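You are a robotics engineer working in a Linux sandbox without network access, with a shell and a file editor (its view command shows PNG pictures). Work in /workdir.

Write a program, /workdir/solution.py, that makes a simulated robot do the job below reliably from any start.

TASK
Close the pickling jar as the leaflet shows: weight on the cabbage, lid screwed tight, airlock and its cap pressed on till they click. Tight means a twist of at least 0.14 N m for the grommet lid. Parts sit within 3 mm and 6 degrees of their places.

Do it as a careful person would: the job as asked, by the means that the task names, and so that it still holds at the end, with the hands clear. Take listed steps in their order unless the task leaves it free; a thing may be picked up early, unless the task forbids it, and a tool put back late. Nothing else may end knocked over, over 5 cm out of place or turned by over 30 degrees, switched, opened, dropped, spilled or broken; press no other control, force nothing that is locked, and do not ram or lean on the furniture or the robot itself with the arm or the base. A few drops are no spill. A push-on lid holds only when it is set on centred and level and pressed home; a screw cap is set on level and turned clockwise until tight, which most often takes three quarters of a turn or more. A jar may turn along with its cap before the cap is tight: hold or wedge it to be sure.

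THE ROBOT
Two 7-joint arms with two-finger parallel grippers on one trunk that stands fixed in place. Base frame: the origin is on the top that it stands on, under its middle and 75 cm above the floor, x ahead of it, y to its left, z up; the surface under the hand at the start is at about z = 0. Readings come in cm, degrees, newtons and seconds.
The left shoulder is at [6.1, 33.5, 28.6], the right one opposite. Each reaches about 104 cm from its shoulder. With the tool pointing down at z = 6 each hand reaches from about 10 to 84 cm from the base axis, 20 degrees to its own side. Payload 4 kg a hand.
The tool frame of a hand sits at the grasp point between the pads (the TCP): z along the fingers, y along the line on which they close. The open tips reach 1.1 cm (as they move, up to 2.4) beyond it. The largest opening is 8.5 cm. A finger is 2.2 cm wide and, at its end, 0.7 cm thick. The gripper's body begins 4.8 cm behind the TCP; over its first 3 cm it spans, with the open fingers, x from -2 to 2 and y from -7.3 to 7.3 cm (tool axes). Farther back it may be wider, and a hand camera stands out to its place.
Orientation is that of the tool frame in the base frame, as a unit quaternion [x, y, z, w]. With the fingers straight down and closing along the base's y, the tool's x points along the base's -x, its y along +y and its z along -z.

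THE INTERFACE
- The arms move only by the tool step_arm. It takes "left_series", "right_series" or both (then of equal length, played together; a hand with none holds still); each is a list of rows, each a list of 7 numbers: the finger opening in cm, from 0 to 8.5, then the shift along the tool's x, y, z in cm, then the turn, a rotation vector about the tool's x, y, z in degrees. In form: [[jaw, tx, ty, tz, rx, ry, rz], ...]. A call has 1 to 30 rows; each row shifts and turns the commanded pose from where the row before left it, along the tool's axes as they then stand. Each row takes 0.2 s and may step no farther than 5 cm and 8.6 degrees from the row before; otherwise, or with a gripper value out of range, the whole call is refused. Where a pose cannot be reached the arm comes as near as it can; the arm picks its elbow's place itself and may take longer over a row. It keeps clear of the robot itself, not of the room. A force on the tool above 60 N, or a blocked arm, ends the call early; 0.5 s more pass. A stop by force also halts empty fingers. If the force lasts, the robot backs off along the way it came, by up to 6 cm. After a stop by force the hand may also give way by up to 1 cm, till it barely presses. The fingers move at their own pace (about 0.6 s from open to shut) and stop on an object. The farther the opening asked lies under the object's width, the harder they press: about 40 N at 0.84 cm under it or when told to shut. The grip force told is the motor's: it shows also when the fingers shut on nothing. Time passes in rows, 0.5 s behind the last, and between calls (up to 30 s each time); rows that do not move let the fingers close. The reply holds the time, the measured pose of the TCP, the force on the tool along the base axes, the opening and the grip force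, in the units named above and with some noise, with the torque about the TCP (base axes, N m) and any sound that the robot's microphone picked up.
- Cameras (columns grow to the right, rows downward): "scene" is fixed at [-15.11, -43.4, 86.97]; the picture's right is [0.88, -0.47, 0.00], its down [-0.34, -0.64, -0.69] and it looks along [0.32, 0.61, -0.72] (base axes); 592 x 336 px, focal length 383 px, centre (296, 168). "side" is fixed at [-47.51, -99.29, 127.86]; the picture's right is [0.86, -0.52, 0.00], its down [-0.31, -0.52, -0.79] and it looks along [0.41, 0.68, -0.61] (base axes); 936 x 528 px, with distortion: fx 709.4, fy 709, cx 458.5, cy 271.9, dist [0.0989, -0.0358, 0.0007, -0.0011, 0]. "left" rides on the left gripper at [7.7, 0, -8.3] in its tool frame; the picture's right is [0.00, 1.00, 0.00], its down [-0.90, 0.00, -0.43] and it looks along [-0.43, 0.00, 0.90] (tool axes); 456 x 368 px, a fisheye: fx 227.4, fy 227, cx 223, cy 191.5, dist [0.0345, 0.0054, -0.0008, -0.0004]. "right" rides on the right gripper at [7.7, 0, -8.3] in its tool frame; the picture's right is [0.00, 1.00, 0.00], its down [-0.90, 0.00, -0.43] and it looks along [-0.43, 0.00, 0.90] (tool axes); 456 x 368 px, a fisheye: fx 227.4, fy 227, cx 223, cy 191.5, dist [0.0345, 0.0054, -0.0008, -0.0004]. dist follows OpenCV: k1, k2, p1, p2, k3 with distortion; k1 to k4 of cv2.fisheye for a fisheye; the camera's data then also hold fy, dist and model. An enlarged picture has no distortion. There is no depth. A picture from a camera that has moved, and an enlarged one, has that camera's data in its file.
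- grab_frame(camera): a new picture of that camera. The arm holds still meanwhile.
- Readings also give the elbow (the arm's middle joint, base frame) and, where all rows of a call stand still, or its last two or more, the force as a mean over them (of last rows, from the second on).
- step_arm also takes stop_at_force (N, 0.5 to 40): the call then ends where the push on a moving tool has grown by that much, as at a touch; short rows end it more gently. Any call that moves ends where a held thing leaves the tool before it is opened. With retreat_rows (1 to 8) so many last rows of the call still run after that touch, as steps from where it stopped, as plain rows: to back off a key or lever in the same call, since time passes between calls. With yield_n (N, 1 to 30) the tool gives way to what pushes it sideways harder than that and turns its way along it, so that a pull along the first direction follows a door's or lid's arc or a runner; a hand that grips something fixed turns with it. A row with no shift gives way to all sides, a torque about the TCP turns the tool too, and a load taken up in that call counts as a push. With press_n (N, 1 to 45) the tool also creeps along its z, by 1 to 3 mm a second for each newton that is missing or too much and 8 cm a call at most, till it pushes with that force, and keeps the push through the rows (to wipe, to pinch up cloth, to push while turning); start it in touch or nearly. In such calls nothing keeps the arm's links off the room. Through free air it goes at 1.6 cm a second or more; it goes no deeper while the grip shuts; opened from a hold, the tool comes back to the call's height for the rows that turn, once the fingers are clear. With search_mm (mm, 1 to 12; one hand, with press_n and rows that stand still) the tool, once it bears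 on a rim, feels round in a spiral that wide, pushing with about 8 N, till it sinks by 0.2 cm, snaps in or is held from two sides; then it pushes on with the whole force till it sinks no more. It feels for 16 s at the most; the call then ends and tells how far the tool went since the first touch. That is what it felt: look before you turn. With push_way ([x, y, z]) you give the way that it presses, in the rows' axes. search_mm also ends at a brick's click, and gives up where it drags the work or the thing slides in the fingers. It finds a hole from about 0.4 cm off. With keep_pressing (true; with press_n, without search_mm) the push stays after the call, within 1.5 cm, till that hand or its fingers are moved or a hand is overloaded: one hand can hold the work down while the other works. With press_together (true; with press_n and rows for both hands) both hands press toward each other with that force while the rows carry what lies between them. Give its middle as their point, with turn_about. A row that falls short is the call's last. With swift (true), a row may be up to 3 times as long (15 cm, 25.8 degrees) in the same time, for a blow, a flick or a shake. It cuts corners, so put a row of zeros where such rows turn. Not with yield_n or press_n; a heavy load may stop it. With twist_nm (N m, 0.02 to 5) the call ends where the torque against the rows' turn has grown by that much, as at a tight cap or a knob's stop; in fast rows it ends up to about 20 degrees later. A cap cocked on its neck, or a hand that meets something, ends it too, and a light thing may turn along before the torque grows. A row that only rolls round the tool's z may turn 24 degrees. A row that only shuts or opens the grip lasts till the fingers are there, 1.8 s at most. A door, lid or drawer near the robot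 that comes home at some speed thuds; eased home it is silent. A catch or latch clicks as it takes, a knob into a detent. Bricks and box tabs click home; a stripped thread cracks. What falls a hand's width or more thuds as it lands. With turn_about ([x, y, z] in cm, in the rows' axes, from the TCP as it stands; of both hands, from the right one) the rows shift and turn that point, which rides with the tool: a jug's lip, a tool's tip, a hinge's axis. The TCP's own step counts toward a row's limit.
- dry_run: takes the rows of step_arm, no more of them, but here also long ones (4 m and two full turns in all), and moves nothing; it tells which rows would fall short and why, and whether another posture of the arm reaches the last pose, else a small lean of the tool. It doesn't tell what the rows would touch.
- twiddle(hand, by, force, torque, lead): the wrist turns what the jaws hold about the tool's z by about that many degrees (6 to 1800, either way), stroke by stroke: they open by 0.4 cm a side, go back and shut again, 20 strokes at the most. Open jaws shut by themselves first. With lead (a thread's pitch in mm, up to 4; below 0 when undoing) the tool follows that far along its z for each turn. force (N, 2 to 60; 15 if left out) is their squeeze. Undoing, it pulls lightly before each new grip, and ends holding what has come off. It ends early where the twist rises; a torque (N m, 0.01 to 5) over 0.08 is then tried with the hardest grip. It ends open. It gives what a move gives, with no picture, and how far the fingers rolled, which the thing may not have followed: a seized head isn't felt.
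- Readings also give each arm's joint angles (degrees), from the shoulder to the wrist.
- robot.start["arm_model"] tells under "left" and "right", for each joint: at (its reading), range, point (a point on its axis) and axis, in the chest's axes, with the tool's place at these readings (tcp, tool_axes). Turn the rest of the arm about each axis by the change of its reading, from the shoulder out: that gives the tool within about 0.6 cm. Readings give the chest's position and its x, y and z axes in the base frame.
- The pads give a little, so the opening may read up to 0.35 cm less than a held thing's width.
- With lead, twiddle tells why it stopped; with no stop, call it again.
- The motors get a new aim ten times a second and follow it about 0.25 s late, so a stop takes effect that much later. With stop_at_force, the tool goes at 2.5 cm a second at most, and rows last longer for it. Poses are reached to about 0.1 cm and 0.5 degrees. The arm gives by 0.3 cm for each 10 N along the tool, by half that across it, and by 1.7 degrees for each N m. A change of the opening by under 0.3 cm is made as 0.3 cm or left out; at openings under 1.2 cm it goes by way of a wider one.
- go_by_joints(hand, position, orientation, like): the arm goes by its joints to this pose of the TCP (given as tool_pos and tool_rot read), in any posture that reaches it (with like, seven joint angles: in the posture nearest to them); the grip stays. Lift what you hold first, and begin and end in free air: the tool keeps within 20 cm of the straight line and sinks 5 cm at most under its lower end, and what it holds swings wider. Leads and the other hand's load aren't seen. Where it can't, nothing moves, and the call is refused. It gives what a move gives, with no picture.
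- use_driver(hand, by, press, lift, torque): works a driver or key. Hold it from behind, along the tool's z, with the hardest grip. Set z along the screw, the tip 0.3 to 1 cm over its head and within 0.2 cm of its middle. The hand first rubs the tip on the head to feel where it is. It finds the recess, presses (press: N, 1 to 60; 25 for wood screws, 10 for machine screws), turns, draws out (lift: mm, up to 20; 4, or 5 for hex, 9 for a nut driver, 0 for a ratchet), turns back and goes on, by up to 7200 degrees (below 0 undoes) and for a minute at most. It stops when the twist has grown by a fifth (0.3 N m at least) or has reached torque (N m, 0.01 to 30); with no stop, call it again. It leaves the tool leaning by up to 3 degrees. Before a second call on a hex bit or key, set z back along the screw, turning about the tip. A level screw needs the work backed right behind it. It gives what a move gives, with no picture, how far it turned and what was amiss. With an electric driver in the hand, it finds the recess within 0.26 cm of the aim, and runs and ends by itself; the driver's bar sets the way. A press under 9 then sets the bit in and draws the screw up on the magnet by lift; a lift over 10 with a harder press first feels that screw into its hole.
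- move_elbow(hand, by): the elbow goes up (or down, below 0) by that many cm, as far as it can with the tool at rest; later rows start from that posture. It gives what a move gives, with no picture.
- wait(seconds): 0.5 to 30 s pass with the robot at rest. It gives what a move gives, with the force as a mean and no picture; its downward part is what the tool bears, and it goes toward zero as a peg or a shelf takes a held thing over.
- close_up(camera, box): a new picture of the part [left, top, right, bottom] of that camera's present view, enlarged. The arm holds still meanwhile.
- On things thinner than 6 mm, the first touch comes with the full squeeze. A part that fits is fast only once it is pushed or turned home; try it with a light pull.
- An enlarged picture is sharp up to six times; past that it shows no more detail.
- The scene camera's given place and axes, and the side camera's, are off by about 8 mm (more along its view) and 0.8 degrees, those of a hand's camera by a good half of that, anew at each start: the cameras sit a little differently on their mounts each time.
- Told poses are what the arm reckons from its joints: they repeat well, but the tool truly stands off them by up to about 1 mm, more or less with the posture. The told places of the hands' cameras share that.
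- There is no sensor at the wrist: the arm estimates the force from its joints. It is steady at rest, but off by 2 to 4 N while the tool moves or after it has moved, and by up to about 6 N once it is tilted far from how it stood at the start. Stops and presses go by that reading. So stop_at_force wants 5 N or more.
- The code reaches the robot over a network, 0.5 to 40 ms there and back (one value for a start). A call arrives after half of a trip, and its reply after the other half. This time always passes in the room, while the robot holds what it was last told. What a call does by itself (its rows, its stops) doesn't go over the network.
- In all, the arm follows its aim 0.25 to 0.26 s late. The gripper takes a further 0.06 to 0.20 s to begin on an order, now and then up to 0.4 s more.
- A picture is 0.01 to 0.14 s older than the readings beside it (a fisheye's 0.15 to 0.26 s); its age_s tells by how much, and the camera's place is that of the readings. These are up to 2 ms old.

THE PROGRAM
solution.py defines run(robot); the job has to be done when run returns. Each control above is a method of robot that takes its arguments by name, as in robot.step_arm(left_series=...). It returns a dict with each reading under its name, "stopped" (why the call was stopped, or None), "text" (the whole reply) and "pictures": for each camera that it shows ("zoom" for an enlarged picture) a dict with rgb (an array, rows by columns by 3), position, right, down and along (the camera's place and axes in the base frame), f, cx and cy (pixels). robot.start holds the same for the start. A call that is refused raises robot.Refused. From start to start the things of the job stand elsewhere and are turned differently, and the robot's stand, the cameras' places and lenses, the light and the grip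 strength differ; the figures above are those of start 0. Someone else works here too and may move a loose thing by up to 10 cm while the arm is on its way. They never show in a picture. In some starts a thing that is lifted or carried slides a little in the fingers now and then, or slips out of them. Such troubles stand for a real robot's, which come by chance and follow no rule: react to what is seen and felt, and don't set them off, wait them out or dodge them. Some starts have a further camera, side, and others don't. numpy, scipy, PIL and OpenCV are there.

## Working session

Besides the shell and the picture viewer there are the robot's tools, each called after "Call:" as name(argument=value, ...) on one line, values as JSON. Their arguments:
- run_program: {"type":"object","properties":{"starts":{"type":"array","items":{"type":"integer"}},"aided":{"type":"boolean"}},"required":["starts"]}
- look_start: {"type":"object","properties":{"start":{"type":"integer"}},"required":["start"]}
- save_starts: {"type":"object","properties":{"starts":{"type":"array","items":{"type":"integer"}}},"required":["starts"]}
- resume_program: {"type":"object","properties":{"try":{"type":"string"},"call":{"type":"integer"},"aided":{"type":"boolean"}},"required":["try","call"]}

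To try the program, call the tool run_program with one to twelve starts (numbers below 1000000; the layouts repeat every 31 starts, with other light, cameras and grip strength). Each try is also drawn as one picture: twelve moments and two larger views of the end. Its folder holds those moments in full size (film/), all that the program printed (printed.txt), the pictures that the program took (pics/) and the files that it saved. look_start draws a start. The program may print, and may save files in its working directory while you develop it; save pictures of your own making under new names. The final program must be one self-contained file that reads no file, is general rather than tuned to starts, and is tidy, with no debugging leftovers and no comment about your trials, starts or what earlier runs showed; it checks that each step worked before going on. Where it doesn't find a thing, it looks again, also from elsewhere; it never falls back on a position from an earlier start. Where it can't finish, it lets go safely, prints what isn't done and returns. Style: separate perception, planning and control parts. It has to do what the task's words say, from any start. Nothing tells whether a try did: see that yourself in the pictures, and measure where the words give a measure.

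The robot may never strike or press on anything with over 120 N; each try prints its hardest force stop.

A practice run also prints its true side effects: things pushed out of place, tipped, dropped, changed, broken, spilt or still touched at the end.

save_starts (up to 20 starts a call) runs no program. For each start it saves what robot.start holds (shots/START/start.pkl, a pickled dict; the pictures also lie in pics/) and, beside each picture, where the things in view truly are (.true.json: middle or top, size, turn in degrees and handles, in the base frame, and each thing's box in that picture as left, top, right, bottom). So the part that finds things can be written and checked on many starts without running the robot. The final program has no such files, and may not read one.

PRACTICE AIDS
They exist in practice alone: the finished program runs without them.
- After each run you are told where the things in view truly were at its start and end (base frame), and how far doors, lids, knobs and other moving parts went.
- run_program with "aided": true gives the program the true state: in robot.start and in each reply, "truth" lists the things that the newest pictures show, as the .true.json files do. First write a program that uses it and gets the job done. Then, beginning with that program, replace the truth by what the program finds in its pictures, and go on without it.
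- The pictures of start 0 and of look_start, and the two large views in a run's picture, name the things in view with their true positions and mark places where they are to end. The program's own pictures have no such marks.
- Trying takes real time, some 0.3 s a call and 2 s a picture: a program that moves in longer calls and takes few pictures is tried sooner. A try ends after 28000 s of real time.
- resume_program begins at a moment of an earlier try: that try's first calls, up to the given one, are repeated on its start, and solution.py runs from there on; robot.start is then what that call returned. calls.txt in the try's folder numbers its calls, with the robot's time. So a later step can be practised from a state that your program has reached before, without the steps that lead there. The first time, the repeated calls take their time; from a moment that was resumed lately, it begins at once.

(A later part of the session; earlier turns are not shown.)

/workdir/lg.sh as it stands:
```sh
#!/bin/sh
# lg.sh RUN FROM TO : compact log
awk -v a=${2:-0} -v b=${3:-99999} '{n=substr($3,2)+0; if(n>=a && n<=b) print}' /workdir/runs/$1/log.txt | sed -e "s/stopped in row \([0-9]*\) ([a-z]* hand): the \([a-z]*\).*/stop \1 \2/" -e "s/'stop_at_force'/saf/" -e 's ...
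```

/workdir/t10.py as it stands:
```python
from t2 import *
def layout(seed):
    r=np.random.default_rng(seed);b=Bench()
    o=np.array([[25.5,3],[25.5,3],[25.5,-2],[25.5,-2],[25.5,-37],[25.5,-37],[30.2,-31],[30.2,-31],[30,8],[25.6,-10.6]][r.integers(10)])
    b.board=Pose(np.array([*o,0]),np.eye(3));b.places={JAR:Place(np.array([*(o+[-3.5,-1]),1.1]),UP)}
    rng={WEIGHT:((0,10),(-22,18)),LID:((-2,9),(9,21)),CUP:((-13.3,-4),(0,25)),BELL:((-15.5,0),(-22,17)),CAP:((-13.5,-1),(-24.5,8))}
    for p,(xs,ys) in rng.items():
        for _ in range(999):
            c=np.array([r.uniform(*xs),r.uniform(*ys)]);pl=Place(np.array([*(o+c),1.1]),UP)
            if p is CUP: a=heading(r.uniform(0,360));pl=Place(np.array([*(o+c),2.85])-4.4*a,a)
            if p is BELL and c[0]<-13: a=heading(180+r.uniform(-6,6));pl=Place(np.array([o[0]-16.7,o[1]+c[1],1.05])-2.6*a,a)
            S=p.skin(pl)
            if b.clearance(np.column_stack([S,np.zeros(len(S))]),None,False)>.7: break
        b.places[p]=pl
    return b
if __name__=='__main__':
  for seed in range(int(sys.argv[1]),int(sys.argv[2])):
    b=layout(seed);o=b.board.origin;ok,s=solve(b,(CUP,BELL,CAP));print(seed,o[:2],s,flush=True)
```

Call:
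run_program(starts=[8,9,3,44,45,47], aided=true)

```text
start 8: the program ran to its end; ended at 571 s after 363 calls; force stops 0; side effects: none; picture: runs/023_start8/film.png
truly, at the start (base frame, cm): pickling jar middle [22.0, -3.0, 7.8], turned -90.0 degrees; pickle weight middle [27.9, -23.9, 2.9], turned -32.0 degrees; float bell middle [18.3, 10.9, 3.7], turned -101.0 degrees; grommet lid middle [33.4, 17.4, 2.9], turned 32.0 degrees; airlock cup middle [20.9, 22.0, 2.8], turned -157.0 degrees; vent cap middle [10.9, -23.5, 1.7], turned 68.0 degrees; pickling leaflet middle [50.5, -2.0, 13.3], turned -90.0 degrees; pickling board middle [25.5, -2.0, 2.1], turned -90.0 degrees; nutcracker lever middle [40.8, 55.0, 19.6], turned to -95.0 degrees (shut -95.0, open 0.0); masa ball middle [50.1, 24.9, 3.3]; masa ball middle [59.1, 23.9, 3.3]; bean jug middle [47.0, -32.1, 4.3], turned -90.0 degrees; pastry dough middle [57.1, 39.0, 3.3]; pastry board middle [57.0, 35.0, 0.8], turned 180.0 degrees
truly, at the end (base frame, cm): pickling jar middle [22.1, -2.9, 7.8], turned -92.0 degrees; pickle weight middle [22.2, -2.8, 12.1], turned -20.0 degrees; float bell middle [22.0, -2.8, 20.7], turned -101.0 degrees; grommet lid middle [22.1, -2.9, 15.1], turned -112.0 degrees; airlock cup middle [22.1, -2.9, 18.7], turned -59.0 degrees; vent cap middle [22.1, -2.9, 23.3], turned -40.0 degrees; cherry stoner plunger middle [27.0, 74.0, 18.7], slid to -0.0 (shut 0.0, open 3.4); pickling board middle [25.5, -2.0, 2.1], turned -90.0 degrees; nutcracker lever middle [40.8, 55.0, 19.6], turned to -95.0 degrees (shut -95.0, open 0.0); pickling leaflet middle [50.5, -2.0, 13.3], turned -90.0 degrees
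truly, parts that move: nutcracker lever turns from -95 (shut) to 0 (open) degrees: -95 at the start, -95 to -95 on the way, -95 at the end; cherry stoner plunger slides from 0 (shut) to 34 (open) mm: -0 at the start, -0 to -0 on the way, -0 at the end
Trouble: the weight is no longer in the fingers
Trouble: the vent cap is not quite where it was seen
Trouble: the fingers did not close on the vent cap
Trouble: the vent cap is not quite where it was seen
The jar is closed.

start 9: the program ran to its end; ended at 581 s after 329 calls; force stops 0; side effects: none; picture: runs/023_start9/film.png
truly, at the start (base frame, cm): pickling jar middle [22.0, -38.0, 7.8], turned -90.0 degrees; pickle weight middle [31.8, -56.1, 2.9], turned -95.0 degrees; float bell middle [13.7, -28.9, 3.7], turned -49.0 degrees; grommet lid middle [22.9, -15.9, 2.9], turned 46.0 degrees; airlock cup middle [13.5, -7.8, 1.7], turned 84.0 degrees; vent cap middle [11.2, -48.0, 1.8], turned 15.0 degrees; pickling leaflet middle [52.6, -38.1, 13.3], turned -90.0 degrees; bean jug middle [47.0, -67.1, 4.3], turned -90.0 degrees; masa ball middle [50.1, -10.1, 3.3]; pastry dough middle [57.0, 4.0, 3.3]; masa ball middle [59.1, -11.1, 3.3]; nutcracker lever middle [40.8, 20.0, 19.6], turned to -95.0 degrees (shut -95.0, open 0.0); pastry board middle [57.0, 0.0, 0.8], turned 180.0 degrees; butter churn crank middle [72.0, 23.1, 23.7], turned to -0.0 degrees (shut 0.0, open 360.0); rolling pin middle [74.0, 1.0, 2.8], turned -90.0 degrees; scrap cup middle [55.0, 19.5, 3.0], turned 180.0 degrees
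truly, at the end (base frame, cm): pickling jar middle [22.2, -38.0, 7.8], turned -93.0 degrees; pickle weight middle [22.1, -37.9, 12.1], turned -28.0 degrees; float bell middle [22.2, -38.0, 20.7], turned -22.0 degrees; grommet lid middle [22.2, -38.0, 15.1], turned 154.0 degrees; airlock cup middle [22.2, -38.0, 18.7], turned 18.0 degrees; vent cap middle [22.2, -38.0, 23.3], turned 113.0 degrees; pickling board middle [25.5, -37.0, 2.1], turned -90.0 degrees; cherry stoner plunger middle [27.0, 39.0, 18.7], slid to -0.0 (shut 0.0, open 3.4); pickling leaflet middle [52.6, -38.1, 13.3], turned -90.0 degrees
truly, parts that move: nutcracker lever turns from -95 (shut) to 0 (open) degrees: -95 at the start, -95 to -95 on the way, -95 at the end; butter churn crank turns from 0 (shut) to 360 (open) degrees: -0 at the start, -0 to -0 on the way, -0 at the end; cherry stoner plunger slides from 0 (shut) to 34 (open) mm: -0 at the start, -0 to -0 on the way, -0 at the end
The jar is closed.

start 3: the program ran to its end; ended at 398 s after 266 calls; force stops 0; side effects: none; picture: runs/023_start3/film.png
truly, at the start (base frame, cm): pickling jar middle [22.0, 2.0, 7.8], turned -90.0 degrees; pickle weight middle [29.0, -17.9, 2.9], turned 27.0 degrees; float bell middle [21.3, -13.5, 3.7], turned -121.0 degrees; grommet lid middle [27.8, 15.5, 2.9], turned 119.0 degrees; airlock cup middle [12.3, 19.8, 2.8], turned -75.0 degrees; vent cap middle [13.1, -17.1, 2.1], turned 50.0 degrees; pickling leaflet middle [50.6, 2.0, 13.3], turned -90.0 degrees; bean jug middle [47.0, -27.1, 4.3], turned -90.0 degrees; masa ball middle [50.1, 29.9, 3.3]; pickling board middle [25.5, 3.0, 2.1], turned -90.0 degrees
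truly, at the end (base frame, cm): pickling jar middle [22.0, 2.2, 7.8], turned -95.0 degrees; pickle weight middle [22.0, 2.0, 12.1], turned 42.0 degrees; float bell middle [21.3, -13.5, 3.7], turned -121.0 degrees; grommet lid middle [22.0, 2.2, 15.1], turned -48.0 degrees; airlock cup middle [28.5, 18.0, 2.8], turned -90.0 degrees; vent cap middle [13.1, -17.1, 2.1], turned 50.0 degrees; pickling board middle [25.5, 3.0, 2.1], turned -90.0 degrees; pickling leaflet middle [50.6, 2.0, 13.3], turned -90.0 degrees; masa ball middle [50.1, 29.9, 3.3]; cherry stoner plunger middle [27.0, 79.0, 18.7], slid to -0.0 (shut 0.0, open 3.4); nutcracker lever middle [40.8, 60.0, 19.6], turned to -95.0 degrees (shut -95.0, open 0.0); masa ball middle [59.1, 28.9, 3.3]; pastry board middle [57.0, 40.0, 0.8], turned 180.0 degrees; pastry dough middle [57.1, 44.0, 3.3]
truly, parts that move: cherry stoner plunger slides from 0 (shut) to 34 (open) mm: -0 at the start, -0 to -0 on the way, -0 at the end; nutcracker lever turns from -95 (shut) to 0 (open) degrees: -95 at the start, -95 to -95 on the way, -95 at the end
Trouble: the arm cannot bring the airlock cup to the jar
Trouble: the arm cannot bring the airlock cup to the jar
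Trouble: the arm cannot bring the airlock cup to the jar
Trouble: the arm cannot bring the airlock cup to the jar
Trouble: the arm cannot bring the airlock cup to the jar
Trouble: the arm cannot bring the airlock cup to the jar
Trouble: the arm cannot bring the airlock cup to the jar
Trouble: the arm cannot bring the airlock cup to the jar
Not done: press the airlock cup on; put the float bell in; press the vent cap on

start 44: the program ran to its end; ended at 696 s after 381 calls; force stops 0; side effects: none; picture: runs/023_start44/film.png
truly, at the start (base frame, cm): pickling jar middle [22.0, -3.0, 7.8], turned -90.0 degrees; pickle weight middle [31.2, -19.7, 2.9], turned -164.0 degrees; float bell middle [8.7, -4.2, 1.0], turned 90.0 degrees; grommet lid middle [28.7, 14.4, 2.9], turned 89.0 degrees; airlock cup middle [19.9, 20.8, 2.8], turned -21.0 degrees; vent cap middle [12.5, 5.2, 2.1], turned 12.0 degrees; nutcracker lever middle [40.8, 55.0, 19.6], turned to -95.0 degrees (shut -95.0, open 0.0); masa ball middle [50.1, 24.9, 3.3]; pickling leaflet middle [50.5, -2.0, 13.3], turned -90.0 degrees; masa ball middle [59.1, 23.9, 3.3]; pastry dough middle [57.1, 39.0, 3.3]; pastry board middle [57.0, 35.0, 0.8], turned 180.0 degrees; pickling board middle [25.5, -2.0, 2.1], turned -90.0 degrees; bean jug middle [47.0, -32.1, 4.3], turned -90.0 degrees; nutcracker middle [28.5, 55.0, 3.4], turned -90.0 degrees; scrap cup middle [55.0, 54.5, 3.0], turned 180.0 degrees
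truly, at the end (base frame, cm): pickling jar middle [22.2, -2.8, 7.8], turned -92.0 degrees; pickle weight middle [22.4, -2.7, 12.1], turned -111.0 degrees; float bell middle [22.3, -2.7, 20.7], turned 164.0 degrees; grommet lid middle [22.2, -2.8, 15.1], turned -60.0 degrees; airlock cup middle [22.2, -2.8, 18.7], turned -40.0 degrees; vent cap middle [22.2, -2.8, 23.3], turned -29.0 degrees; cherry stoner plunger middle [27.0, 74.0, 18.7], slid to -0.0 (shut 0.0, open 3.4); pickling board middle [25.5, -2.0, 2.1], turned -90.0 degrees; nutcracker lever middle [40.8, 55.0, 19.6], turned to -95.0 degrees (shut -95.0, open 0.0); pickling leaflet middle [50.5, -2.0, 13.3], turned -90.0 degrees
truly, parts that move: nutcracker lever turns from -95 (shut) to 0 (open) degrees: -95 at the start, -95 to -95 on the way, -95 at the end; cherry stoner plunger slides from 0 (shut) to 34 (open) mm: -0 at the start, -0 to -0 on the way, -0 at the end
Trouble: the arm cannot bring the float bell to the jar
Trouble: the arm cannot bring the float bell to the jar
Trouble: the float bell is no longer in the fingers
The jar is closed.

start 45: the program ran to its end; ended at 618 s after 330 calls; force stops 0; side effects: none; picture: runs/023_start45/film.png
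truly, at the start (base frame, cm): pickling jar middle [22.0, 2.0, 7.8], turned -90.0 degrees; pickle weight middle [32.0, -18.2, 2.9], turned -88.0 degrees; float bell middle [9.3, 10.3, 1.0], turned 84.0 degrees; grommet lid middle [34.8, 12.5, 2.9], turned 94.0 degrees; airlock cup middle [12.7, 2.8, 2.8], turned 80.0 degrees; vent cap middle [12.4, -7.5, 2.1], turned 166.0 degrees; nutcracker lever middle [40.8, 60.0, 19.6], turned to -95.0 degrees (shut -95.0, open 0.0); pickling leaflet middle [50.5, 3.0, 13.3], turned -90.0 degrees; masa ball middle [50.1, 29.9, 3.3]; pastry dough middle [57.1, 44.0, 3.3]; masa ball middle [59.1, 28.9, 3.3]; pickling board middle [25.5, 3.0, 2.1], turned -90.0 degrees; bean jug middle [47.0, -27.1, 4.3], turned -90.0 degrees; pastry board middle [57.0, 40.0, 0.8], turned 180.0 degrees; butter churn crank middle [72.0, 63.1, 23.7], turned to -0.0 degrees (shut 0.0, open 360.0)
truly, at the end (base frame, cm): pickling jar middle [22.1, 2.3, 7.8], turned -97.0 degrees; pickle weight middle [22.2, 2.3, 12.1], turned -68.0 degrees; float bell middle [39.3, -14.2, 2.1], turned -83.0 degrees; grommet lid middle [22.1, 2.3, 15.1], turned -113.0 degrees; airlock cup middle [22.1, 2.3, 18.7], turned -34.0 degrees; vent cap middle [12.4, -7.5, 2.1], turned 166.0 degrees; cherry stoner plunger middle [27.0, 79.0, 18.7], slid to -0.0 (shut 0.0, open 3.4); pickling leaflet middle [50.5, 3.0, 13.3], turned -90.0 degrees; bean jug middle [47.0, -27.1, 4.3], turned -90.0 degrees; nutcracker lever middle [40.8, 60.0, 19.6], turned to -95.0 degrees (shut -95.0, open 0.0); pickling board middle [25.5, 3.0, 2.1], turned -90.0 degrees
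truly, parts that move: nutcracker lever turns from -95 (shut) to 0 (open) degrees: -95 at the start, -95 to -95 on the way, -95 at the end; butter churn crank turns from 0 (shut) to 360 (open) degrees: -0 at the start, -0 to -0 on the way, -0 at the end; cherry stoner plunger slides from 0 (shut) to 34 (open) mm: -0 at the start, -0 to -0 on the way, -0 at the end
Trouble: the lid did not come to sit on the thread
Trouble: the arm cannot bring the float bell to the jar
Trouble: the float bell is no longer in the fingers
Trouble: the fingers did not close on the float bell
Trouble: the float bell is out of the fingers' reach
Trouble: the float bell is out of the fingers' reach
Trouble: the float bell is out of the fingers' reach
Trouble: the float bell is out of the fingers' reach
Trouble: the float bell is out of the fingers' reach
Not done: put the float bell in; press the vent cap on

start 47: the program ran to its end; ended at 776 s after 423 calls; force stops 0; side effects: pk lock is still touched; picture: runs/023_start47/film.png
truly, at the start (base frame, cm): pickling jar middle [22.1, -11.7, 7.8], turned -90.0 degrees; pickle weight middle [32.1, -25.3, 2.9], turned 144.0 degrees; float bell middle [8.6, -23.3, 1.0], turned -90.0 degrees; grommet lid middle [24.9, 6.3, 2.9], turned -168.0 degrees; airlock cup middle [27.5, 25.7, 1.8], turned -81.0 degrees; vent cap middle [18.6, -30.9, 2.1], turned -21.0 degrees; bean jug middle [47.0, -42.1, 4.3], turned -90.0 degrees; pickling leaflet middle [53.5, -12.6, 13.3], turned -90.0 degrees; masa ball middle [50.1, 14.9, 3.3]; masa ball middle [59.1, 13.9, 3.3]; pastry board middle [57.0, 25.0, 0.8], turned 180.0 degrees; pastry dough middle [57.1, 29.0, 3.3]; pickling board middle [25.6, -10.6, 2.1], turned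 -90.0 degrees
truly, at the end (base frame, cm): pickling jar middle [22.2, -11.6, 7.8], turned -95.0 degrees; pickle weight middle [22.2, -11.3, 12.1], turned -171.0 degrees; float bell middle [8.6, -23.3, 1.0], turned -90.0 degrees; grommet lid middle [22.2, -11.6, 15.1], turned -23.0 degrees; airlock cup middle [21.6, -16.2, 37.1], turned -159.0 degrees; vent cap middle [18.6, -30.9, 2.1], turned -21.0 degrees; cherry stoner plunger middle [27.0, 64.0, 18.7], slid to -0.0 (shut 0.0, open 3.4); pickling board middle [25.6, -10.6, 2.1], turned -90.0 degrees; pickling leaflet middle [53.5, -12.6, 13.3], turned -90.0 degrees; nutcracker lever middle [40.8, 45.0, 19.6], turned to -95.0 degrees (shut -95.0, open 0.0)
truly, parts that move: cherry stoner plunger slides from 0 (shut) to 34 (open) mm: -0 at the start, -0 to -0 on the way, -0 at the end; nutcracker lever turns from -95 (shut) to 0 (open) degrees: -95 at the start, -95 to -95 on the way, -95 at the end
Trouble: the fingers did not close on the lid
Trouble: the lid is not quite where it was seen
Trouble: the airlock cup caught on the way in
Trouble: the airlock cup caught on the way in
Trouble: the airlock cup caught on the way in
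Trouble: the airlock cup caught on the way in
Trouble: the airlock cup caught on the way in
Trouble: the airlock cup does not click
Trouble: the airlock cup does not click
Trouble: the airlock cup does not click
Not done: press the airlock cup on; put the float bell in; press the vent cap on
```

```bash
cd /workdir
./lg.sh 023_start3 175 240 230 | grep -v "move err"
```

```text
 286.0 336 #175 fit held airlock cup q1.00 s0.91 [10.97 23.99 8.69] t89.4 err [ 0.01 0. -0.06] true tilt 90 r [78, 35, -2, 99, -4, 39, 31]
 286.0 336 #175 viewpoint lid 0.0s None
 291.4 345 #179 fit see lid q1.00 s0.80 [22.11 2.21 13.31] t0.1 err [0.11 0.01 0.01] true tilt 0 offjar [0. 0.] r [52, 27, -14, 77, 7, 76, 114]
 293.1 348 #181 REFUSED go_by_joints it found no way there; nothing moved
 293.1 348 #181 swing with load False
 296.1 352 #182 swing with load True
 296.1 352 #183 REFUSED go_by_joints it found no way there; nothing moved
 296.1 352 #183 swing with load False
 296.1 352 #184 REFUSED go_by_joints it found no way there; nothing moved
 296.1 352 #184 swing with load False
 296.1 352 #184 enter failed [22.95 0.56 25.91]
 296.1 352 #184 TROUBLE the arm cannot bring the airlock cup to the jar
 296.1 353 #184 viewpoint lid 0.0s None
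 299.6 357 #185 swing with load True
 302.2 362 #189 fit see lid q1.00 s0.79 [22.09 2.2 13.31] t0.1 err [0.09 0.01 0.01] true tilt 0 offjar [0. 0.] r [59, 26, -2, 77, 1, 76, 119]
 303.9 364 #191 REFUSED go_by_joints it found no way there; nothing moved
 303.9 364 #191 swing with load False
 306.7 368 #192 swing with load True
 306.7 368 #193 REFUSED go_by_joints it found no way there; nothing moved
 306.7 368 #193 swing with load False
 306.7 369 #194 REFUSED go_by_joints it found no way there; nothing moved
 306.7 369 #194 swing with load False
 306.7 369 #194 enter failed [23.01 0.61 25.91]
 306.7 369 #194 TROUBLE the arm cannot bring the airlock cup to the jar
 306.7 369 #194 viewpoint lid 0.0s None
 310.3 374 #195 swing with load True
 312.9 379 #199 fit see lid q1.00 s0.79 [22.07 2.23 13.31] t0.1 err [0.07 0.03 0.01] true tilt 0 offjar [0. 0.] r [58, 26, -3, 77, 1, 76, 119]
 314.7 382 #201 REFUSED go_by_joints it found no way there; nothing moved
 314.7 382 #201 swing with load False
 317.5 386 #202 swing with load True
 317.5 386 #203 REFUSED go_by_joints it found no way there; nothing moved
 317.5 386 #203 swing with load False
 317.5 386 #204 REFUSED go_by_joints it found no way there; nothing moved
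 317.5 386 #204 swing with load False
 317.5 386 #204 enter failed [22.99 0.6 25.91]
 317.5 386 #204 TROUBLE the arm cannot bring the airlock cup to the jar
 317.5 387 #204 viewpoint lid 0.0s None
 321.2 392 #205 swing with load True
 323.8 396 #209 fit see lid q1.00 s0.80 [22.09 2.22 13.31] t0.1 err [0.09 0.02 0.01] true tilt 0 offjar [0. 0.] r [58, 26, -3, 77, 1, 76, 119]
 325.5 399 #211 REFUSED go_by_joints it found no way there; nothing moved
 325.5 399 #211 swing with load False
 328.3 402 #212 swing with load True
 328.3 403 #213 REFUSED go_by_joints it found no way there; nothing moved
 328.3 403 #213 swing with load False
 328.3 403 #214 REFUSED go_by_joints it found no way there; nothing moved
 328.3 403 #214 swing with load False
 328.3 403 #214 enter failed [22.97 0.63 25.91]
 328.3 403 #214 TROUBLE the arm cannot bring the airlock cup to the jar
 328.3 403 #214 viewpoint lid 0.0s None
 331.9 409 #215 swing with load True
 334.4 413 #219 fit see lid q1.00 s0.80 [22.09 2.18 13.32] t0.1 err [ 0.09 -0.02 0.02] true tilt 0 offjar [0. 0.] r [58, 26, -4, 78, 2, 76, 118]
 336.2 416 #221 REFUSED go_by_joints it found no way there; nothing moved
 336.2 416 #221 swing with load False
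 338.9 420 #222 swing with load True
 338.9 420 #223 REFUSED go_by_joints it found no way there; nothing moved
 338.9 420 #223 swing with load False
 338.9 420 #224 REFUSED go_by_joints it found no way there; nothing moved
 338.9 420 #224 swing with load False
 338.9 420 #224 enter failed [22.99 0.62 25.91]
 338.9 420 #224 TROUBLE the arm cannot bring the airlock cup to the jar
 338.9 421 #224 viewpoint lid 0.0s None
 342.5 426 #225 swing with load True
 345.1 430 #229 fit see lid q1.00 s0.80 [22.08 2.21 13.31] t0.1 err [0.08 0.01 0.01] true tilt 0 offjar [0. 0.] r [58, 26, -3, 78, 1, 76, 119]
 346.8 433 #231 REFUSED go_by_joints it found no way there; nothing moved
 346.8 433 #231 swing with load False
 349.6 436 #232 swing with load True
 349.6 437 #233 REFUSED go_by_joints it found no way there; nothing moved
 349.6 437 #233 swing with load False
 349.6 437 #234 REFUSED go_by_joints it found no way there; nothing moved
 349.6 437 #234 swing with load False
 349.6 437 #234 enter failed [22.99 0.58 25.91]
 349.6 437 #234 TROUBLE the arm cannot bring the airlock cup to the jar
 349.6 437 #234 viewpoint lid 0.0s None
 353.2 442 #235 swing with load True
 355.8 446 #239 fit see lid q1.00 s0.79 [22.08 2.2 13.31] t0.1 err [0.08 0. 0.01] true tilt 0 offjar [0. 0.] r [59, 26, -2, 77, 1, 76, 119]
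```

```bash
cd /workdir && n=$(grep -n "STEP airlock" runs/023_start47/log.txt | head -1 | awk '{print $4}' | tr -d '#'); ./lg.sh 023_start47 $n 400 190 | grep -v "move err" | head -64
```

```text
 301.4 322 #183 fit see lid q1.00 s0.83 [ 22.18 -11.53 13.31] t0.1 err [-0.02 -0.03 0.01] true tilt 0 offjar [0. 0.] r [52, -6, -1, 116, 0, 69, -8]
 301.4 322 #183 STEP airlock cup
 301.4 325 #183 pickups airlock cup deliveries 3s [('right', 3.5, -73, 0, 4.6), ('right', 3.5, -73, 0, 4.9), ('right', 3.5, 73, 0, 6.2)]
 314.4 335 #190 fit see airlock cup q1.00 s0.90 [31.9 26.46 1.71] t89.5 err [ 0.05 0.05 -0.05] true tilt 90 r [81, 48, 2, 75, 18, 53, -81]
 319.8 339 #193 step 13 {saf: 6.0} [25.92, 25.52, 3.08] F [-1.7, 1.2, 1.8] T -0.09 w 5.51 
 321.1 340 #194 grip right airlock cup 3.47 [25.91 25.53 3.11]
 323.4 344 #197 fit held airlock cup q0.98 s0.90 [31.79 26.44 7.63] t90.5 err [ 0.05 -0.05 -0.11] true tilt 90 r [80, 49, 2, 74, 17, 52, -80]
 323.4 344 #197 viewpoint lid 0.0s None
 332.3 355 #202 fit see lid q1.00 s0.80 [ 22.25 -11.49 13.31] t0.1 err [0.05 0.02 0.01] true tilt 0 offjar [0. 0.] r [17, 16, -42, 98, 11, 70, 119]
 344.1 370 #204 swing with load True
 347.7 376 #209 fit held airlock cup q0.72 s0.49 [ 21.96 -11.09 18.97] t40.0 err [ 1.06 -1.95 -0.96] true tilt 1 offjar [ 0.1 -0.1] r [-9, 34, 1, 130, -48, 86, -12]
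 350.7 381 #212 fit held airlock cup q0.77 s0.57 [ 23.06 -12.55 20.09] t8.1 err [ 1.48 -2.66 1.95] true tilt 40 offjar [-1. 2.1] r [15, 2, -5, 128, -38, 63, -58]
 353.1 385 #215 fit held airlock cup q0.72 s0.50 [ 22.33 -11.61 18.91] t10.3 err [ 1.3 -2.35 1.44] true tilt 31 offjar [-1.6 2.9] r [11, 7, -2, 131, -45, 64, -46]
 355.5 388 #217 step 25 {saf: 6.0} [21.28, -9.58, 22.89] F [-0.9, 2.6, 4.6] T 0.01 w 3.43 ['stop 3 force
 372.6 417 #218 step 3 {'press_n': 10, 'search_mm': 3} [21.26, -9.45, 22.7] F [-3.3, 1.9, 11.0] T -0.3 w 3.43 ['the right tool went since the first touch: [-0.01, 0.13, -0.18]']
 372.6 417 #218 TROUBLE the airlock cup caught on the way in
 375.5 421 #219 step 12 {'press_n': 3} [21.3, -9.48, 22.75] F [-4.5, 1.0, 2.8] T -0.46 w 3.43 
 381.4 430 #225 fit see lid q0.93 s0.77 [ 22.08 -11.55 13.31] t0.1 err [-0.02 0.05 0.01] true tilt 0 offjar [0. 0.] r [5, 21, -2, 110, -34, 91, -35]
 384.6 435 #229 fit held airlock cup q0.82 s0.53 [ 21.28 -10.97 18.29] t2.3 err [ 1.42 -1.28 0.39] true tilt 27 offjar [-2.1 1.8] r [10, 21, -4, 120, -38, 79, -32]
 386.7 439 #232 fit held airlock cup q0.87 s0.60 [ 22.01 -11.57 18.84] t0.3 err [ 1.32 -1.24 0.44] true tilt 29 offjar [-1.4 1.3] r [10, 20, -4, 119, -36, 80, -34]
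 389.8 443 #234 step 24 {saf: 6.0} [21.08, -10.54, 22.3] F [-1.9, -0.5, 2.9] T -0.35 w 3.43 ['stop 9 force
 390.9 445 #235 step 18 {saf: 6.0} [21.07, -10.57, 22.31] F [-1.0, 0.3, 2.9] T -0.25 w 3.43 ['stop 3 force
 408.0 478 #236 step 3 {'press_n': 10, 'search_mm': 3} [21.0, -10.54, 22.22] F [-4.6, 5.3, 10.1] T 0.01 w 3.4 ['the right tool went since the first touch: [-0.08, 0.01, -0.07]']
 408.0 478 #236 TROUBLE the airlock cup caught on the way in
 410.9 484 #237 step 12 {'press_n': 3} [20.98, -10.59, 22.29] F [-1.9, 3.5, 3.1] T -0.04 w 3.4 
 416.7 494 #243 fit see lid q0.98 s0.78 [ 22.13 -11.65 13.31] t0.1 err [-0.07 0.05 0.01] true tilt 0 offjar [0. 0.] r [6, 19, -2, 111, -33, 90, -36]
 420.0 499 #247 fit held airlock cup q0.88 s0.60 [ 21.99 -11.51 18.8 ] t0.3 err [ 1.17 -1.09 0.4 ] true tilt 30 offjar [-1.4 1.3] r [10, 20, -4, 119, -36, 80, -34]
 422.7 503 #249 step 23 {saf: 6.0} [21.32, -10.9, 22.69] F [-2.4, 1.1, 4.5] T -0.4 w 3.4 ['stop 5 force
 423.9 504 #250 step 20 {saf: 6.0} [21.34, -10.89, 22.69] F [-1.6, 0.4, 4.2] T -0.47 w 3.4 ['stop 3 force
 440.8 533 #251 step 3 {'press_n': 10, 'search_mm': 3} [20.94, -10.62, 22.16] F [-5.3, -1.2, 12.6] T -0.39 w 3.4 ['the right tool went since the first touch: [-0.39, 0.25, -0.51]']
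 440.8 533 #251 TROUBLE the airlock cup caught on the way in
 443.7 539 #252 step 12 {'press_n': 3} [20.97, -10.61, 22.17] F [-6.0, 1.1, 3.4] T -0.45 w 3.4 
 449.6 548 #258 fit see lid q0.98 s0.78 [ 22.18 -11.68 13.31] t0.1 err [-0.02 0.02 0.01] true tilt 0 offjar [0. 0.] r [6, 19, -2, 111, -33, 90, -36]
 452.9 553 #262 fit held airlock cup q0.85 s0.60 [ 22.22 -11.66 18.86] t0.3 err [ 1.14 -1.08 0.36] true tilt 32 offjar [-1.1 1.1] r [9, 20, -4, 119, -36, 80, -34]
 455.6 557 #264 step 23 {saf: 6.0} [21.33, -10.8, 22.63] F [-1.6, 2.1, 4.4] T -0.02 w 3.4 ['stop 7 force
 456.7 559 #265 step 20 {saf: 6.0} [21.34, -10.8, 22.63] F [-2.0, 2.5, 4.4] T 0.01 w 3.4 ['stop 3 force
 473.8 591 #266 step 3 {'press_n': 10, 'search_mm': 3} [20.9, -10.58, 22.12] F [-2.9, 1.2, 10.2] T -0.36 w 3.4 ['the right tool went since the first touch: [-0.45, 0.23, -0.51]']
 473.8 591 #266 TROUBLE the airlock cup caught on the way in
 476.7 596 #267 step 12 {'press_n': 3} [20.9, -10.59, 22.15] F [-3.4, 0.8, 3.1] T -0.39 w 3.4 
 482.5 605 #273 fit see lid q1.00 s0.79 [ 22.22 -11.74 13.31] t0.1 err [-0.07 -0.04 0.01] true tilt 0 offjar [0. 0.] r [6, 18, -2, 111, -33, 90, -36]
 485.7 610 #277 fit held airlock cup q0.90 s0.59 [ 22.25 -11.73 18.89] t0.4 err [ 1.17 -1.11 0.39] true tilt 33 offjar [-1.2 1.1] r [9, 20, -4, 119, -36, 80, -34]
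 488.4 613 #279 step 23 {saf: 6.0} [21.38, -10.9, 22.62] F [-0.8, -1.4, 3.7] T -0.39 w 3.4 ['stop 6 force
 489.5 614 #280 step 20 {saf: 6.0} [21.39, -10.9, 22.62] F [-1.2, -1.1, 3.8] T -0.42 w 3.4 ['stop 3 force
 506.4 644 #281 step 3 {'press_n': 10, 'search_mm': 3} [21.24, -10.78, 22.36] F [-5.7, 4.0, 10.1] T 0.01 w 3.4 ['the right tool went since the first touch: [-0.17, 0.1, -0.24]']
 506.4 644 #281 TROUBLE the airlock cup caught on the way in
 509.3 648 #282 step 12 {'press_n': 3} [21.54, -10.98, 22.72] F [-3.0, 2.2, 4.0] T -0.13 w 3.4 
 515.1 657 #288 fit see lid q1.00 s0.79 [ 22.31 -11.78 13.32] t0.1 err [-0.09 0.02 0.02] true tilt 0 offjar [0. 0.] r [6, 18, -2, 111, -33, 90, -36]
 518.4 662 #292 fit held airlock cup q0.81 s0.59 [ 23.12 -12.53 19.25] t33.2 err [ 0.13 -0.22 0.03] true tilt 33 offjar [-1.2 1.1] r [8, 20, -4, 119, -36, 80, -34]
 521.4 668 #295 fit held airlock cup q0.78 s0.52 [ 25.91 -14.95 20.29] t22.6 err [ 2.49 -2.17 0.95] true tilt 0 offjar [-0.2 0.2] r [-3, 46, -6, 114, -39, 96, -16]
 524.0 673 #298 fit held airlock cup q0.00 s0.00 [ 22.57 -11.98 18.74] t1.0 err [ 2.61 -2.23 -0.26] true tilt 22 offjar [-2.5 2. ] r [-4, 64, -12, 115, -42, 99, -6]
 525.9 677 #300 step 26 {saf: 6.0} [20.95, -10.76, 23.03] F [-3.1, -0.3, 2.6] T -0.48 w 3.4 ['stop 3 force
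 531.2 687 #301 step 3 {'press_n': 10, 'search_mm': 3} [21.24, -11.14, 19.96] F [-3.3, 0.4, 3.8] T -0.47 w 3.4 ['the right tool went since the first touch: [0.22, -0.27, -2.52]', 'stopped in
 532.9 691 #302 step 6 {'press_n': 12} [21.26, -11.17, 19.94] F [-2.1, 0.5, 11.3] T -0.28 w 3.4 
 534.6 695 #303 step 6 {'press_n': 18} [21.3, -11.2, 19.95] F [-0.7, -1.2, 20.6] T -0.46 w 3.4 
 536.4 698 #304 step 6 {'press_n': 24} [21.3, -11.19, 19.94] F [1.3, -3.6, 25.5] T -0.5 w 3.4 
 536.4 698 #304 let go airlock cup off 0.24
 539.3 703 #305 step 12 {'press_n': 3} [21.25, -11.16, 19.99] F [-3.1, 2.0, 3.0] T -0.38 w 3.4 
 541.5 707 #307 from_above 0s [('right', 0, 0, 0.3), ('right', 0, 0, 0.3), ('right', 0, 0, 0.3)]
 549.4 717 #310 REFUSED go_by_joints it found no way there; nothing moved
 549.4 717 #311 REFUSED go_by_joints it found no way there; nothing moved
 549.4 717 #311 enter failed [19.69 -7.25 26.02]
 556.6 727 #316 fit see lid q0.77 s0.57 [ 22.3 -11.61 13.32] t0.3 err [0.11 0. 0.02] true tilt 0 offjar [0. 0.] r [52, -6, -1, 117, 0, 69, -7]
 570.7 744 #322 step 22 {saf: 6.0} [22.33, -11.65, 24.92] F [-1.5, 0.1, 1.3] T -0.24 w 4.35 
 572.4 746 #323 step 6 {'press_n': 20} [22.32, -11.6, 22.45] F [-1.5, 1.7, 1.5] T 0.13 w 4.35 
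```

```bash
cd /workdir && wc -l src/* && cat src/a_geo.py src/b_parts.py
```

```text
  130 src/a_geo.py
  161 src/b_parts.py
  408 src/c_see.py
  389 src/d_plan.py
   37 src/dev_data.py
   69 src/dev_log.py
  185 src/e_ctl.py
  407 src/f_job.py
 1786 total
"""Close a pickling jar: weight, screw lid, airlock cup, float bell and vent cap.

Lengths are in cm, angles in degrees, forces in N and torques in N m.
The file holds, in this order: geometry, models, perception, planning, control and the job.
"""
import itertools
from dataclasses import dataclass, replace
from functools import lru_cache, partial, reduce

import cv2
import numpy as np
from scipy.optimize import least_squares
from scipy.spatial.transform import Rotation


# ======================================================================================
# Geometry
# ======================================================================================

AHEAD, LEFT, UP = np.eye(3)


def norm(vectors):
    return np.sqrt(np.einsum("...i,...i", vectors, vectors))


def unit(vectors):
    return vectors / np.maximum(norm(vectors), 1e-9)[..., None]


def turn(vector):
    """Matrix of a rotation vector in degrees."""
    return cv2.Rodrigues(np.radians(np.asarray(vector, float)))[0]


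def turn_vector(matrix):
    return np.degrees(Rotation.from_matrix(matrix).as_rotvec())


def angle(a, b):
    return np.degrees(np.arctan2(norm(np.cross(a, b)), np.sum(a * b, axis=-1)))


def align(a, b):
    """The smallest rotation that takes direction a to direction b."""
    return turn(unit(np.cross(a, b)) * angle(a, b))


def heading(azimuth):
    return turn(azimuth * UP) @ AHEAD


def basis(axis):
    """Axes (as columns) whose z is the given axis and whose y is level."""
    level = np.cross(UP, axis)
    level = unit(level) if norm(level) > 0.1 else unit(np.cross(axis, AHEAD))
    return np.column_stack([np.cross(level, axis), level, axis])


def box_distance(coordinates, low, high):
    """Signed distance to a box along the axes; the points come as one array per coordinate."""
    excess = [np.maximum(a - values, values - b) for values, a, b in zip(coordinates, low, high)]
    return np.sqrt(sum(np.maximum(e, 0) ** 2 for e in excess)) + np.minimum(reduce(np.maximum, excess), 0)


def line_distance(points, start, end):
    way = np.subtract(end, start)
    share = np.clip((points - start) @ way / (way @ way), 0, 1)
    return norm(points - start - share[..., None] * way)


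@dataclass(frozen=True, eq=False)
class Pose:
    """A frame: its origin and its axes (as columns)."""
    origin: np.ndarray
    axes: np.ndarray

    def outer(self, points):
        return np.asarray(points) @ self.axes.T + self.origin

    def inner(self, points):
        return (points - self.origin) @ self.axes

    def shifted(self, shift):
        return Pose(self.origin + shift, self.axes)

    def turned(self, rotation, pivot):
        return Pose(pivot + rotation @ (self.origin - pivot), rotation @ self.axes)

    def steps_to(self, goal, length, degrees):
        """Evenly spaced poses after this one, up to the goal."""
        shift, roll = goal.origin - self.origin, turn_vector(goal.axes @ self.axes.T)
        count = int(np.ceil(max(norm(shift) / length, norm(roll) / degrees, 1)))
        return [Pose(self.origin + shift * i / count, turn(roll * i / count) @ self.axes)
                for i in range(1, count + 1)]


@dataclass(frozen=True, eq=False)
class Place:
    """Where a round part is: the middle of its foot and the direction from foot to top."""
    foot: np.ndarray
    axis: np.ndarray

    def at(self, height):
        return self.foot + height * self.axis

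    def raised(self, height):
        return Place(self.at(height), self.axis)

    def seen_from(self, pose):
        return Place(pose.inner(self.foot), self.axis @ pose.axes)

    def carried_by(self, pose):
        return Place(pose.outer(self.foot), pose.axes @ self.axis)

    def polar(self, points):
        """Radius and height of points in the part's own frame."""
        offset = points - self.foot
        height = offset @ self.axis
        return np.sqrt(np.maximum(norm(offset) ** 2 - height ** 2, 0)), height

    def circle(self, radius, height, count):
        phase = np.linspace(0, 2 * np.pi, count, endpoint=False)
        spokes = np.column_stack([np.cos(phase), np.sin(phase)]) @ basis(self.axis)[:, :2].T
        return self.at(height) + radius * spokes

    @property
    def tilt(self):
        return angle(self.axis, UP)


# ======================================================================================
# Models of the parts and of the hand
# ======================================================================================

@dataclass(frozen=True)
class Hold:
    """A stretch of a part that the pads can take."""
    width: float
    lowest: float       # the pads stay above this height of the part
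    reach: float        # how far the tips go past the part's axis
    play: float = 2.0   # by how much the fingers open wider on their way in
    cost: float = 0.0


@dataclass(frozen=True)
class Part:
    name: str
    rings: tuple        # its body: inner radius, outer radius, bottom, top
    looks: tuple = ()   # what a camera sees of it: radius, bottom, top, tint
    holds: tuple = ()
    rough_holds: tuple = ()     # good enough to move it into the open
    seat: float = 0.0   # height of its foot above the jar's foot once it is home
    entry: float = 0.0  # from this far above its seat it may touch something
    drop: float = 0.0   # how far above its seat it may be let go
    crown: Hold = None  # where the fingertips can press on it from above

    @property
    def radius(self):
        return max(ring[1] for ring in self.rings)

    @property
    def height(self):
        return max(ring[3] for ring in self.rings)

    @property
    def extent(self):
        return np.hypot(self.radius, self.height / 2)

    def middle(self, place):
        return place.at(self.height / 2)

    def distance(self, place, points):
        polar = place.polar(points)
        return np.min([box_distance(polar, (inner or -outer, bottom), (outer, top))
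                       for inner, outer, bottom, top in self.rings], axis=0)

    def skin(self, place):
        """Points spread over the outside of the part."""
        return np.vstack([place.circle(outer, height, 16) for _, outer, bottom, top in self.rings
                          for height in np.linspace(bottom, top, 2 + int((top - bottom) / 2))])


JAR = Part("jar",
           rings=((0, 5.1, 0, 1.5), (0, 4.85, 1.5, 9.2), (4.5, 4.85, 9.2, 11.4), (3.6, 3.95, 11.4, 13.4)),
           looks=((4.6, 1.3, 9.2, "purple"), (5.16, 0.3, 1.3, "teal")))
WEIGHT = Part("weight",
              rings=((0, 3.3, 0, 1.4), (0, 0.9, 1.4, 3.6)),
              looks=((3.3, 0.25, 1.2, "pale"), (0.9, 1.2, 3.45, "pale")),
              holds=(Hold(1.8, 1.85, 0.8),), seat=9.2, entry=4.6, drop=0.9)
LID = Part("lid",
           rings=((4.1, 4.5, 0, 1.2), (0, 4.5, 1.2, 1.6), (0, 2.25, 1.6, 3.4), (0.42, 0.9, 3.4, 3.6)),
           looks=((4.5, 0.15, 1.6, "teal"), (2.15, 1.6, 3.4, "teal"), (0.92, 3.4, 3.6, "orange")),
           holds=(Hold(4.5, 2.0, 0.7),), seat=12.2, entry=1.6)
CUP = Part("airlock cup",
           rings=((0, 0.4, 0, 2.6), (0, 1.75, 2.6, 2.9), (1.55, 1.75, 2.9, 8.8)),
           looks=((1.73, 2.65, 8.8, "pale"), (0.4, 0.07, 2.65, "pale")),
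           holds=(Hold(3.5, 4.4, 1.0), Hold(3.5, 5.6, 0.6, 1.2, cost=1.5)),
           rough_holds=tuple(Hold(3.5, lowest, 0.4, 1.2, abs(lowest - 4.6) / 2) for lowest in (3.2, 4.6, 6.0, 7.0)),
           seat=13.2, entry=3.0, crown=Hold(2.7, 9.1, 0, 0))
BELL = Part("float bell",
            rings=((0, 1.05, 0, 3.4), (0, 0.4, 3.4, 5.2)),
            looks=((1.05, 0.03, 3.35, "yellow"), (0.4, 3.35, 5.18, "yellow")),
            holds=(Hold(0.8, 3.9, 0.5, 1.5),),
            rough_holds=(Hold(2.1, 0.6, 0.5, 1.5), Hold(2.1, 0.6, 0.15, 1.2, 1.0), Hold(2.1, -0.4, 0.15, 1.2, 1.5)),
            seat=17.0, entry=5.4, drop=2.2)
CAP = Part("vent cap",
           rings=((0, 2.15, 0, 2.0),),
           looks=((2.15, 0.1, 1.96, "red"),),
           holds=(Hold(4.3, 0.45, 0.8), Hold(4.3, 0.45, 0.5, 1.0, cost=1.5)), seat=21.2, entry=1.3, crown=Hold(0, 2.3, 0, 0))
SOCKET = Part("socket", rings=((0, 1.4, 0, 3.0),))
PARTS = (JAR, LID, WEIGHT, CUP, BELL, CAP)

THREAD_PITCH = 0.4
THREAD_RISE = 0.6       # a lid that is only set on stands this much above its seat
BOARD_HALF = np.array([13.5, 26.0])
BOARD_TOP = 1.1
SOCKET_AT = (-10.0, 18.5, BOARD_TOP)
OPEN = 8.5
CAMERA = Pose(np.array([7.7, 0, -8.3]), np.array([[0, -0.903, -0.430], [1, 0, 0], [0, -0.430, 0.903]]))


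def tool_axes(azimuth, tilt, axis=UP):
    """Fingers down along an axis and tilted about their closing line; below 0 the camera is the lower side."""
    return basis(axis) @ turn(azimuth * UP) @ np.diag([-1.0, 1.0, -1.0]) @ turn(tilt * LEFT)


def tip_reach(width):
    """How far the fingertips stand out beyond the TCP at this opening."""
    return np.sqrt(5.715 ** 2 - (width / 2 - 0.55) ** 2) - 3.256


def hand_boxes(width):
    """The gripper as boxes in the tool frame: low corner, high corner, margin to keep."""
    tip, gap = tip_reach(width), width / 2
    finger = [((-1.1, gap, tip - 0.6), (1.1, gap + 0.8, tip), 0.2),
              ((-1.1, gap, tip - 3.8), (1.1, gap + 1.4, tip - 0.6), 0.2),
              ((-2.0, gap, tip - 6.0), (2.0, min(gap + 3.6, 7.4), tip - 3.8), 0.4),
              ((-2.0, 0.0, -9.5), (2.0, 6.3 + 0.13 * width, -4.8), 0.5)]
    mirrored = [((low[0], -high[1], low[2]), (high[0], -low[1], high[2]), margin) for low, high, margin in finger]
    cameras = [((3.5, -1.5, -11.6), (9.8, 1.5, -8.2), 0.7), ((3.3, -4.6, -16.8), (8.0, 4.6, -14.0), 0.7),
               ((-5.6, -1.5, -12.0), (-2.0, 1.5, -8.0), 0.5)]
    return finger + mirrored + cameras


@lru_cache(maxsize=None)
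def hand_balls(width):
    """The hand as balls in the tool frame: rows of x, y, z and radius."""
    balls = [(0, 0, -depth, 4.6) for depth in (11.5, 14, 17, 20, 23, 27)]
    for low, high, margin in hand_boxes(width):
        ticks = [np.linspace(a, b, 2 + int((b - a) / (0.5 + 3 * margin))) for a, b in zip(low, high)]
        balls += [(*point, margin) for point in itertools.product(*ticks)]
    return np.array(balls)


@dataclass(frozen=True, eq=False)
class Load:
    """A part in the hand, with its place in the tool frame."""
    part: Part
    place: Place
    width: float

    def pose_for(self, goal, azimuth):
        """The tool pose that puts the part at a place, turned about its axis by azimuth."""
        axes = tool_axes(azimuth, 0, goal.axis) @ align(self.place.axis, -UP)
        return Pose(goal.foot - axes @ self.place.foot, axes)

    def pose_near(self, goal, pose):
        """The tool pose that puts the part at a place with the least turn from a given pose."""
        axes = align(pose.axes @ self.place.axis, goal.axis) @ pose.axes
        return Pose(goal.foot - axes @ self.place.foot, axes)

    def balls(self):
        skin = self.part.skin(self.place)
        return np.column_stack([skin, np.full(len(skin), 0.5)])


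def is_hidden(eye, points, width, load=None):
    """Which points (tool frame) the fingers or their load hide from the eye."""
    way = points - eye
    way = np.where(np.abs(way) < 1e-9, 1e-9, way)
    hidden = np.zeros(len(points), bool)
    for low, high, _ in hand_boxes(width)[:8]:
        near, far = (np.subtract(low, 0.15) - eye) / way, (np.add(high, 0.15) - eye) / way
        entry, leave = np.minimum(near, far).max(axis=1), np.maximum(near, far).min(axis=1)
        hidden |= (entry < leave) & (entry > 0) & (entry < 1)
    if load is not None:
        rays = eye + unit(way)[:, None] * np.arange(6, 20, 0.6)[:, None]
        hidden |= load.part.distance(load.place, rays).min(axis=1) < 0.5
    return hidden
```

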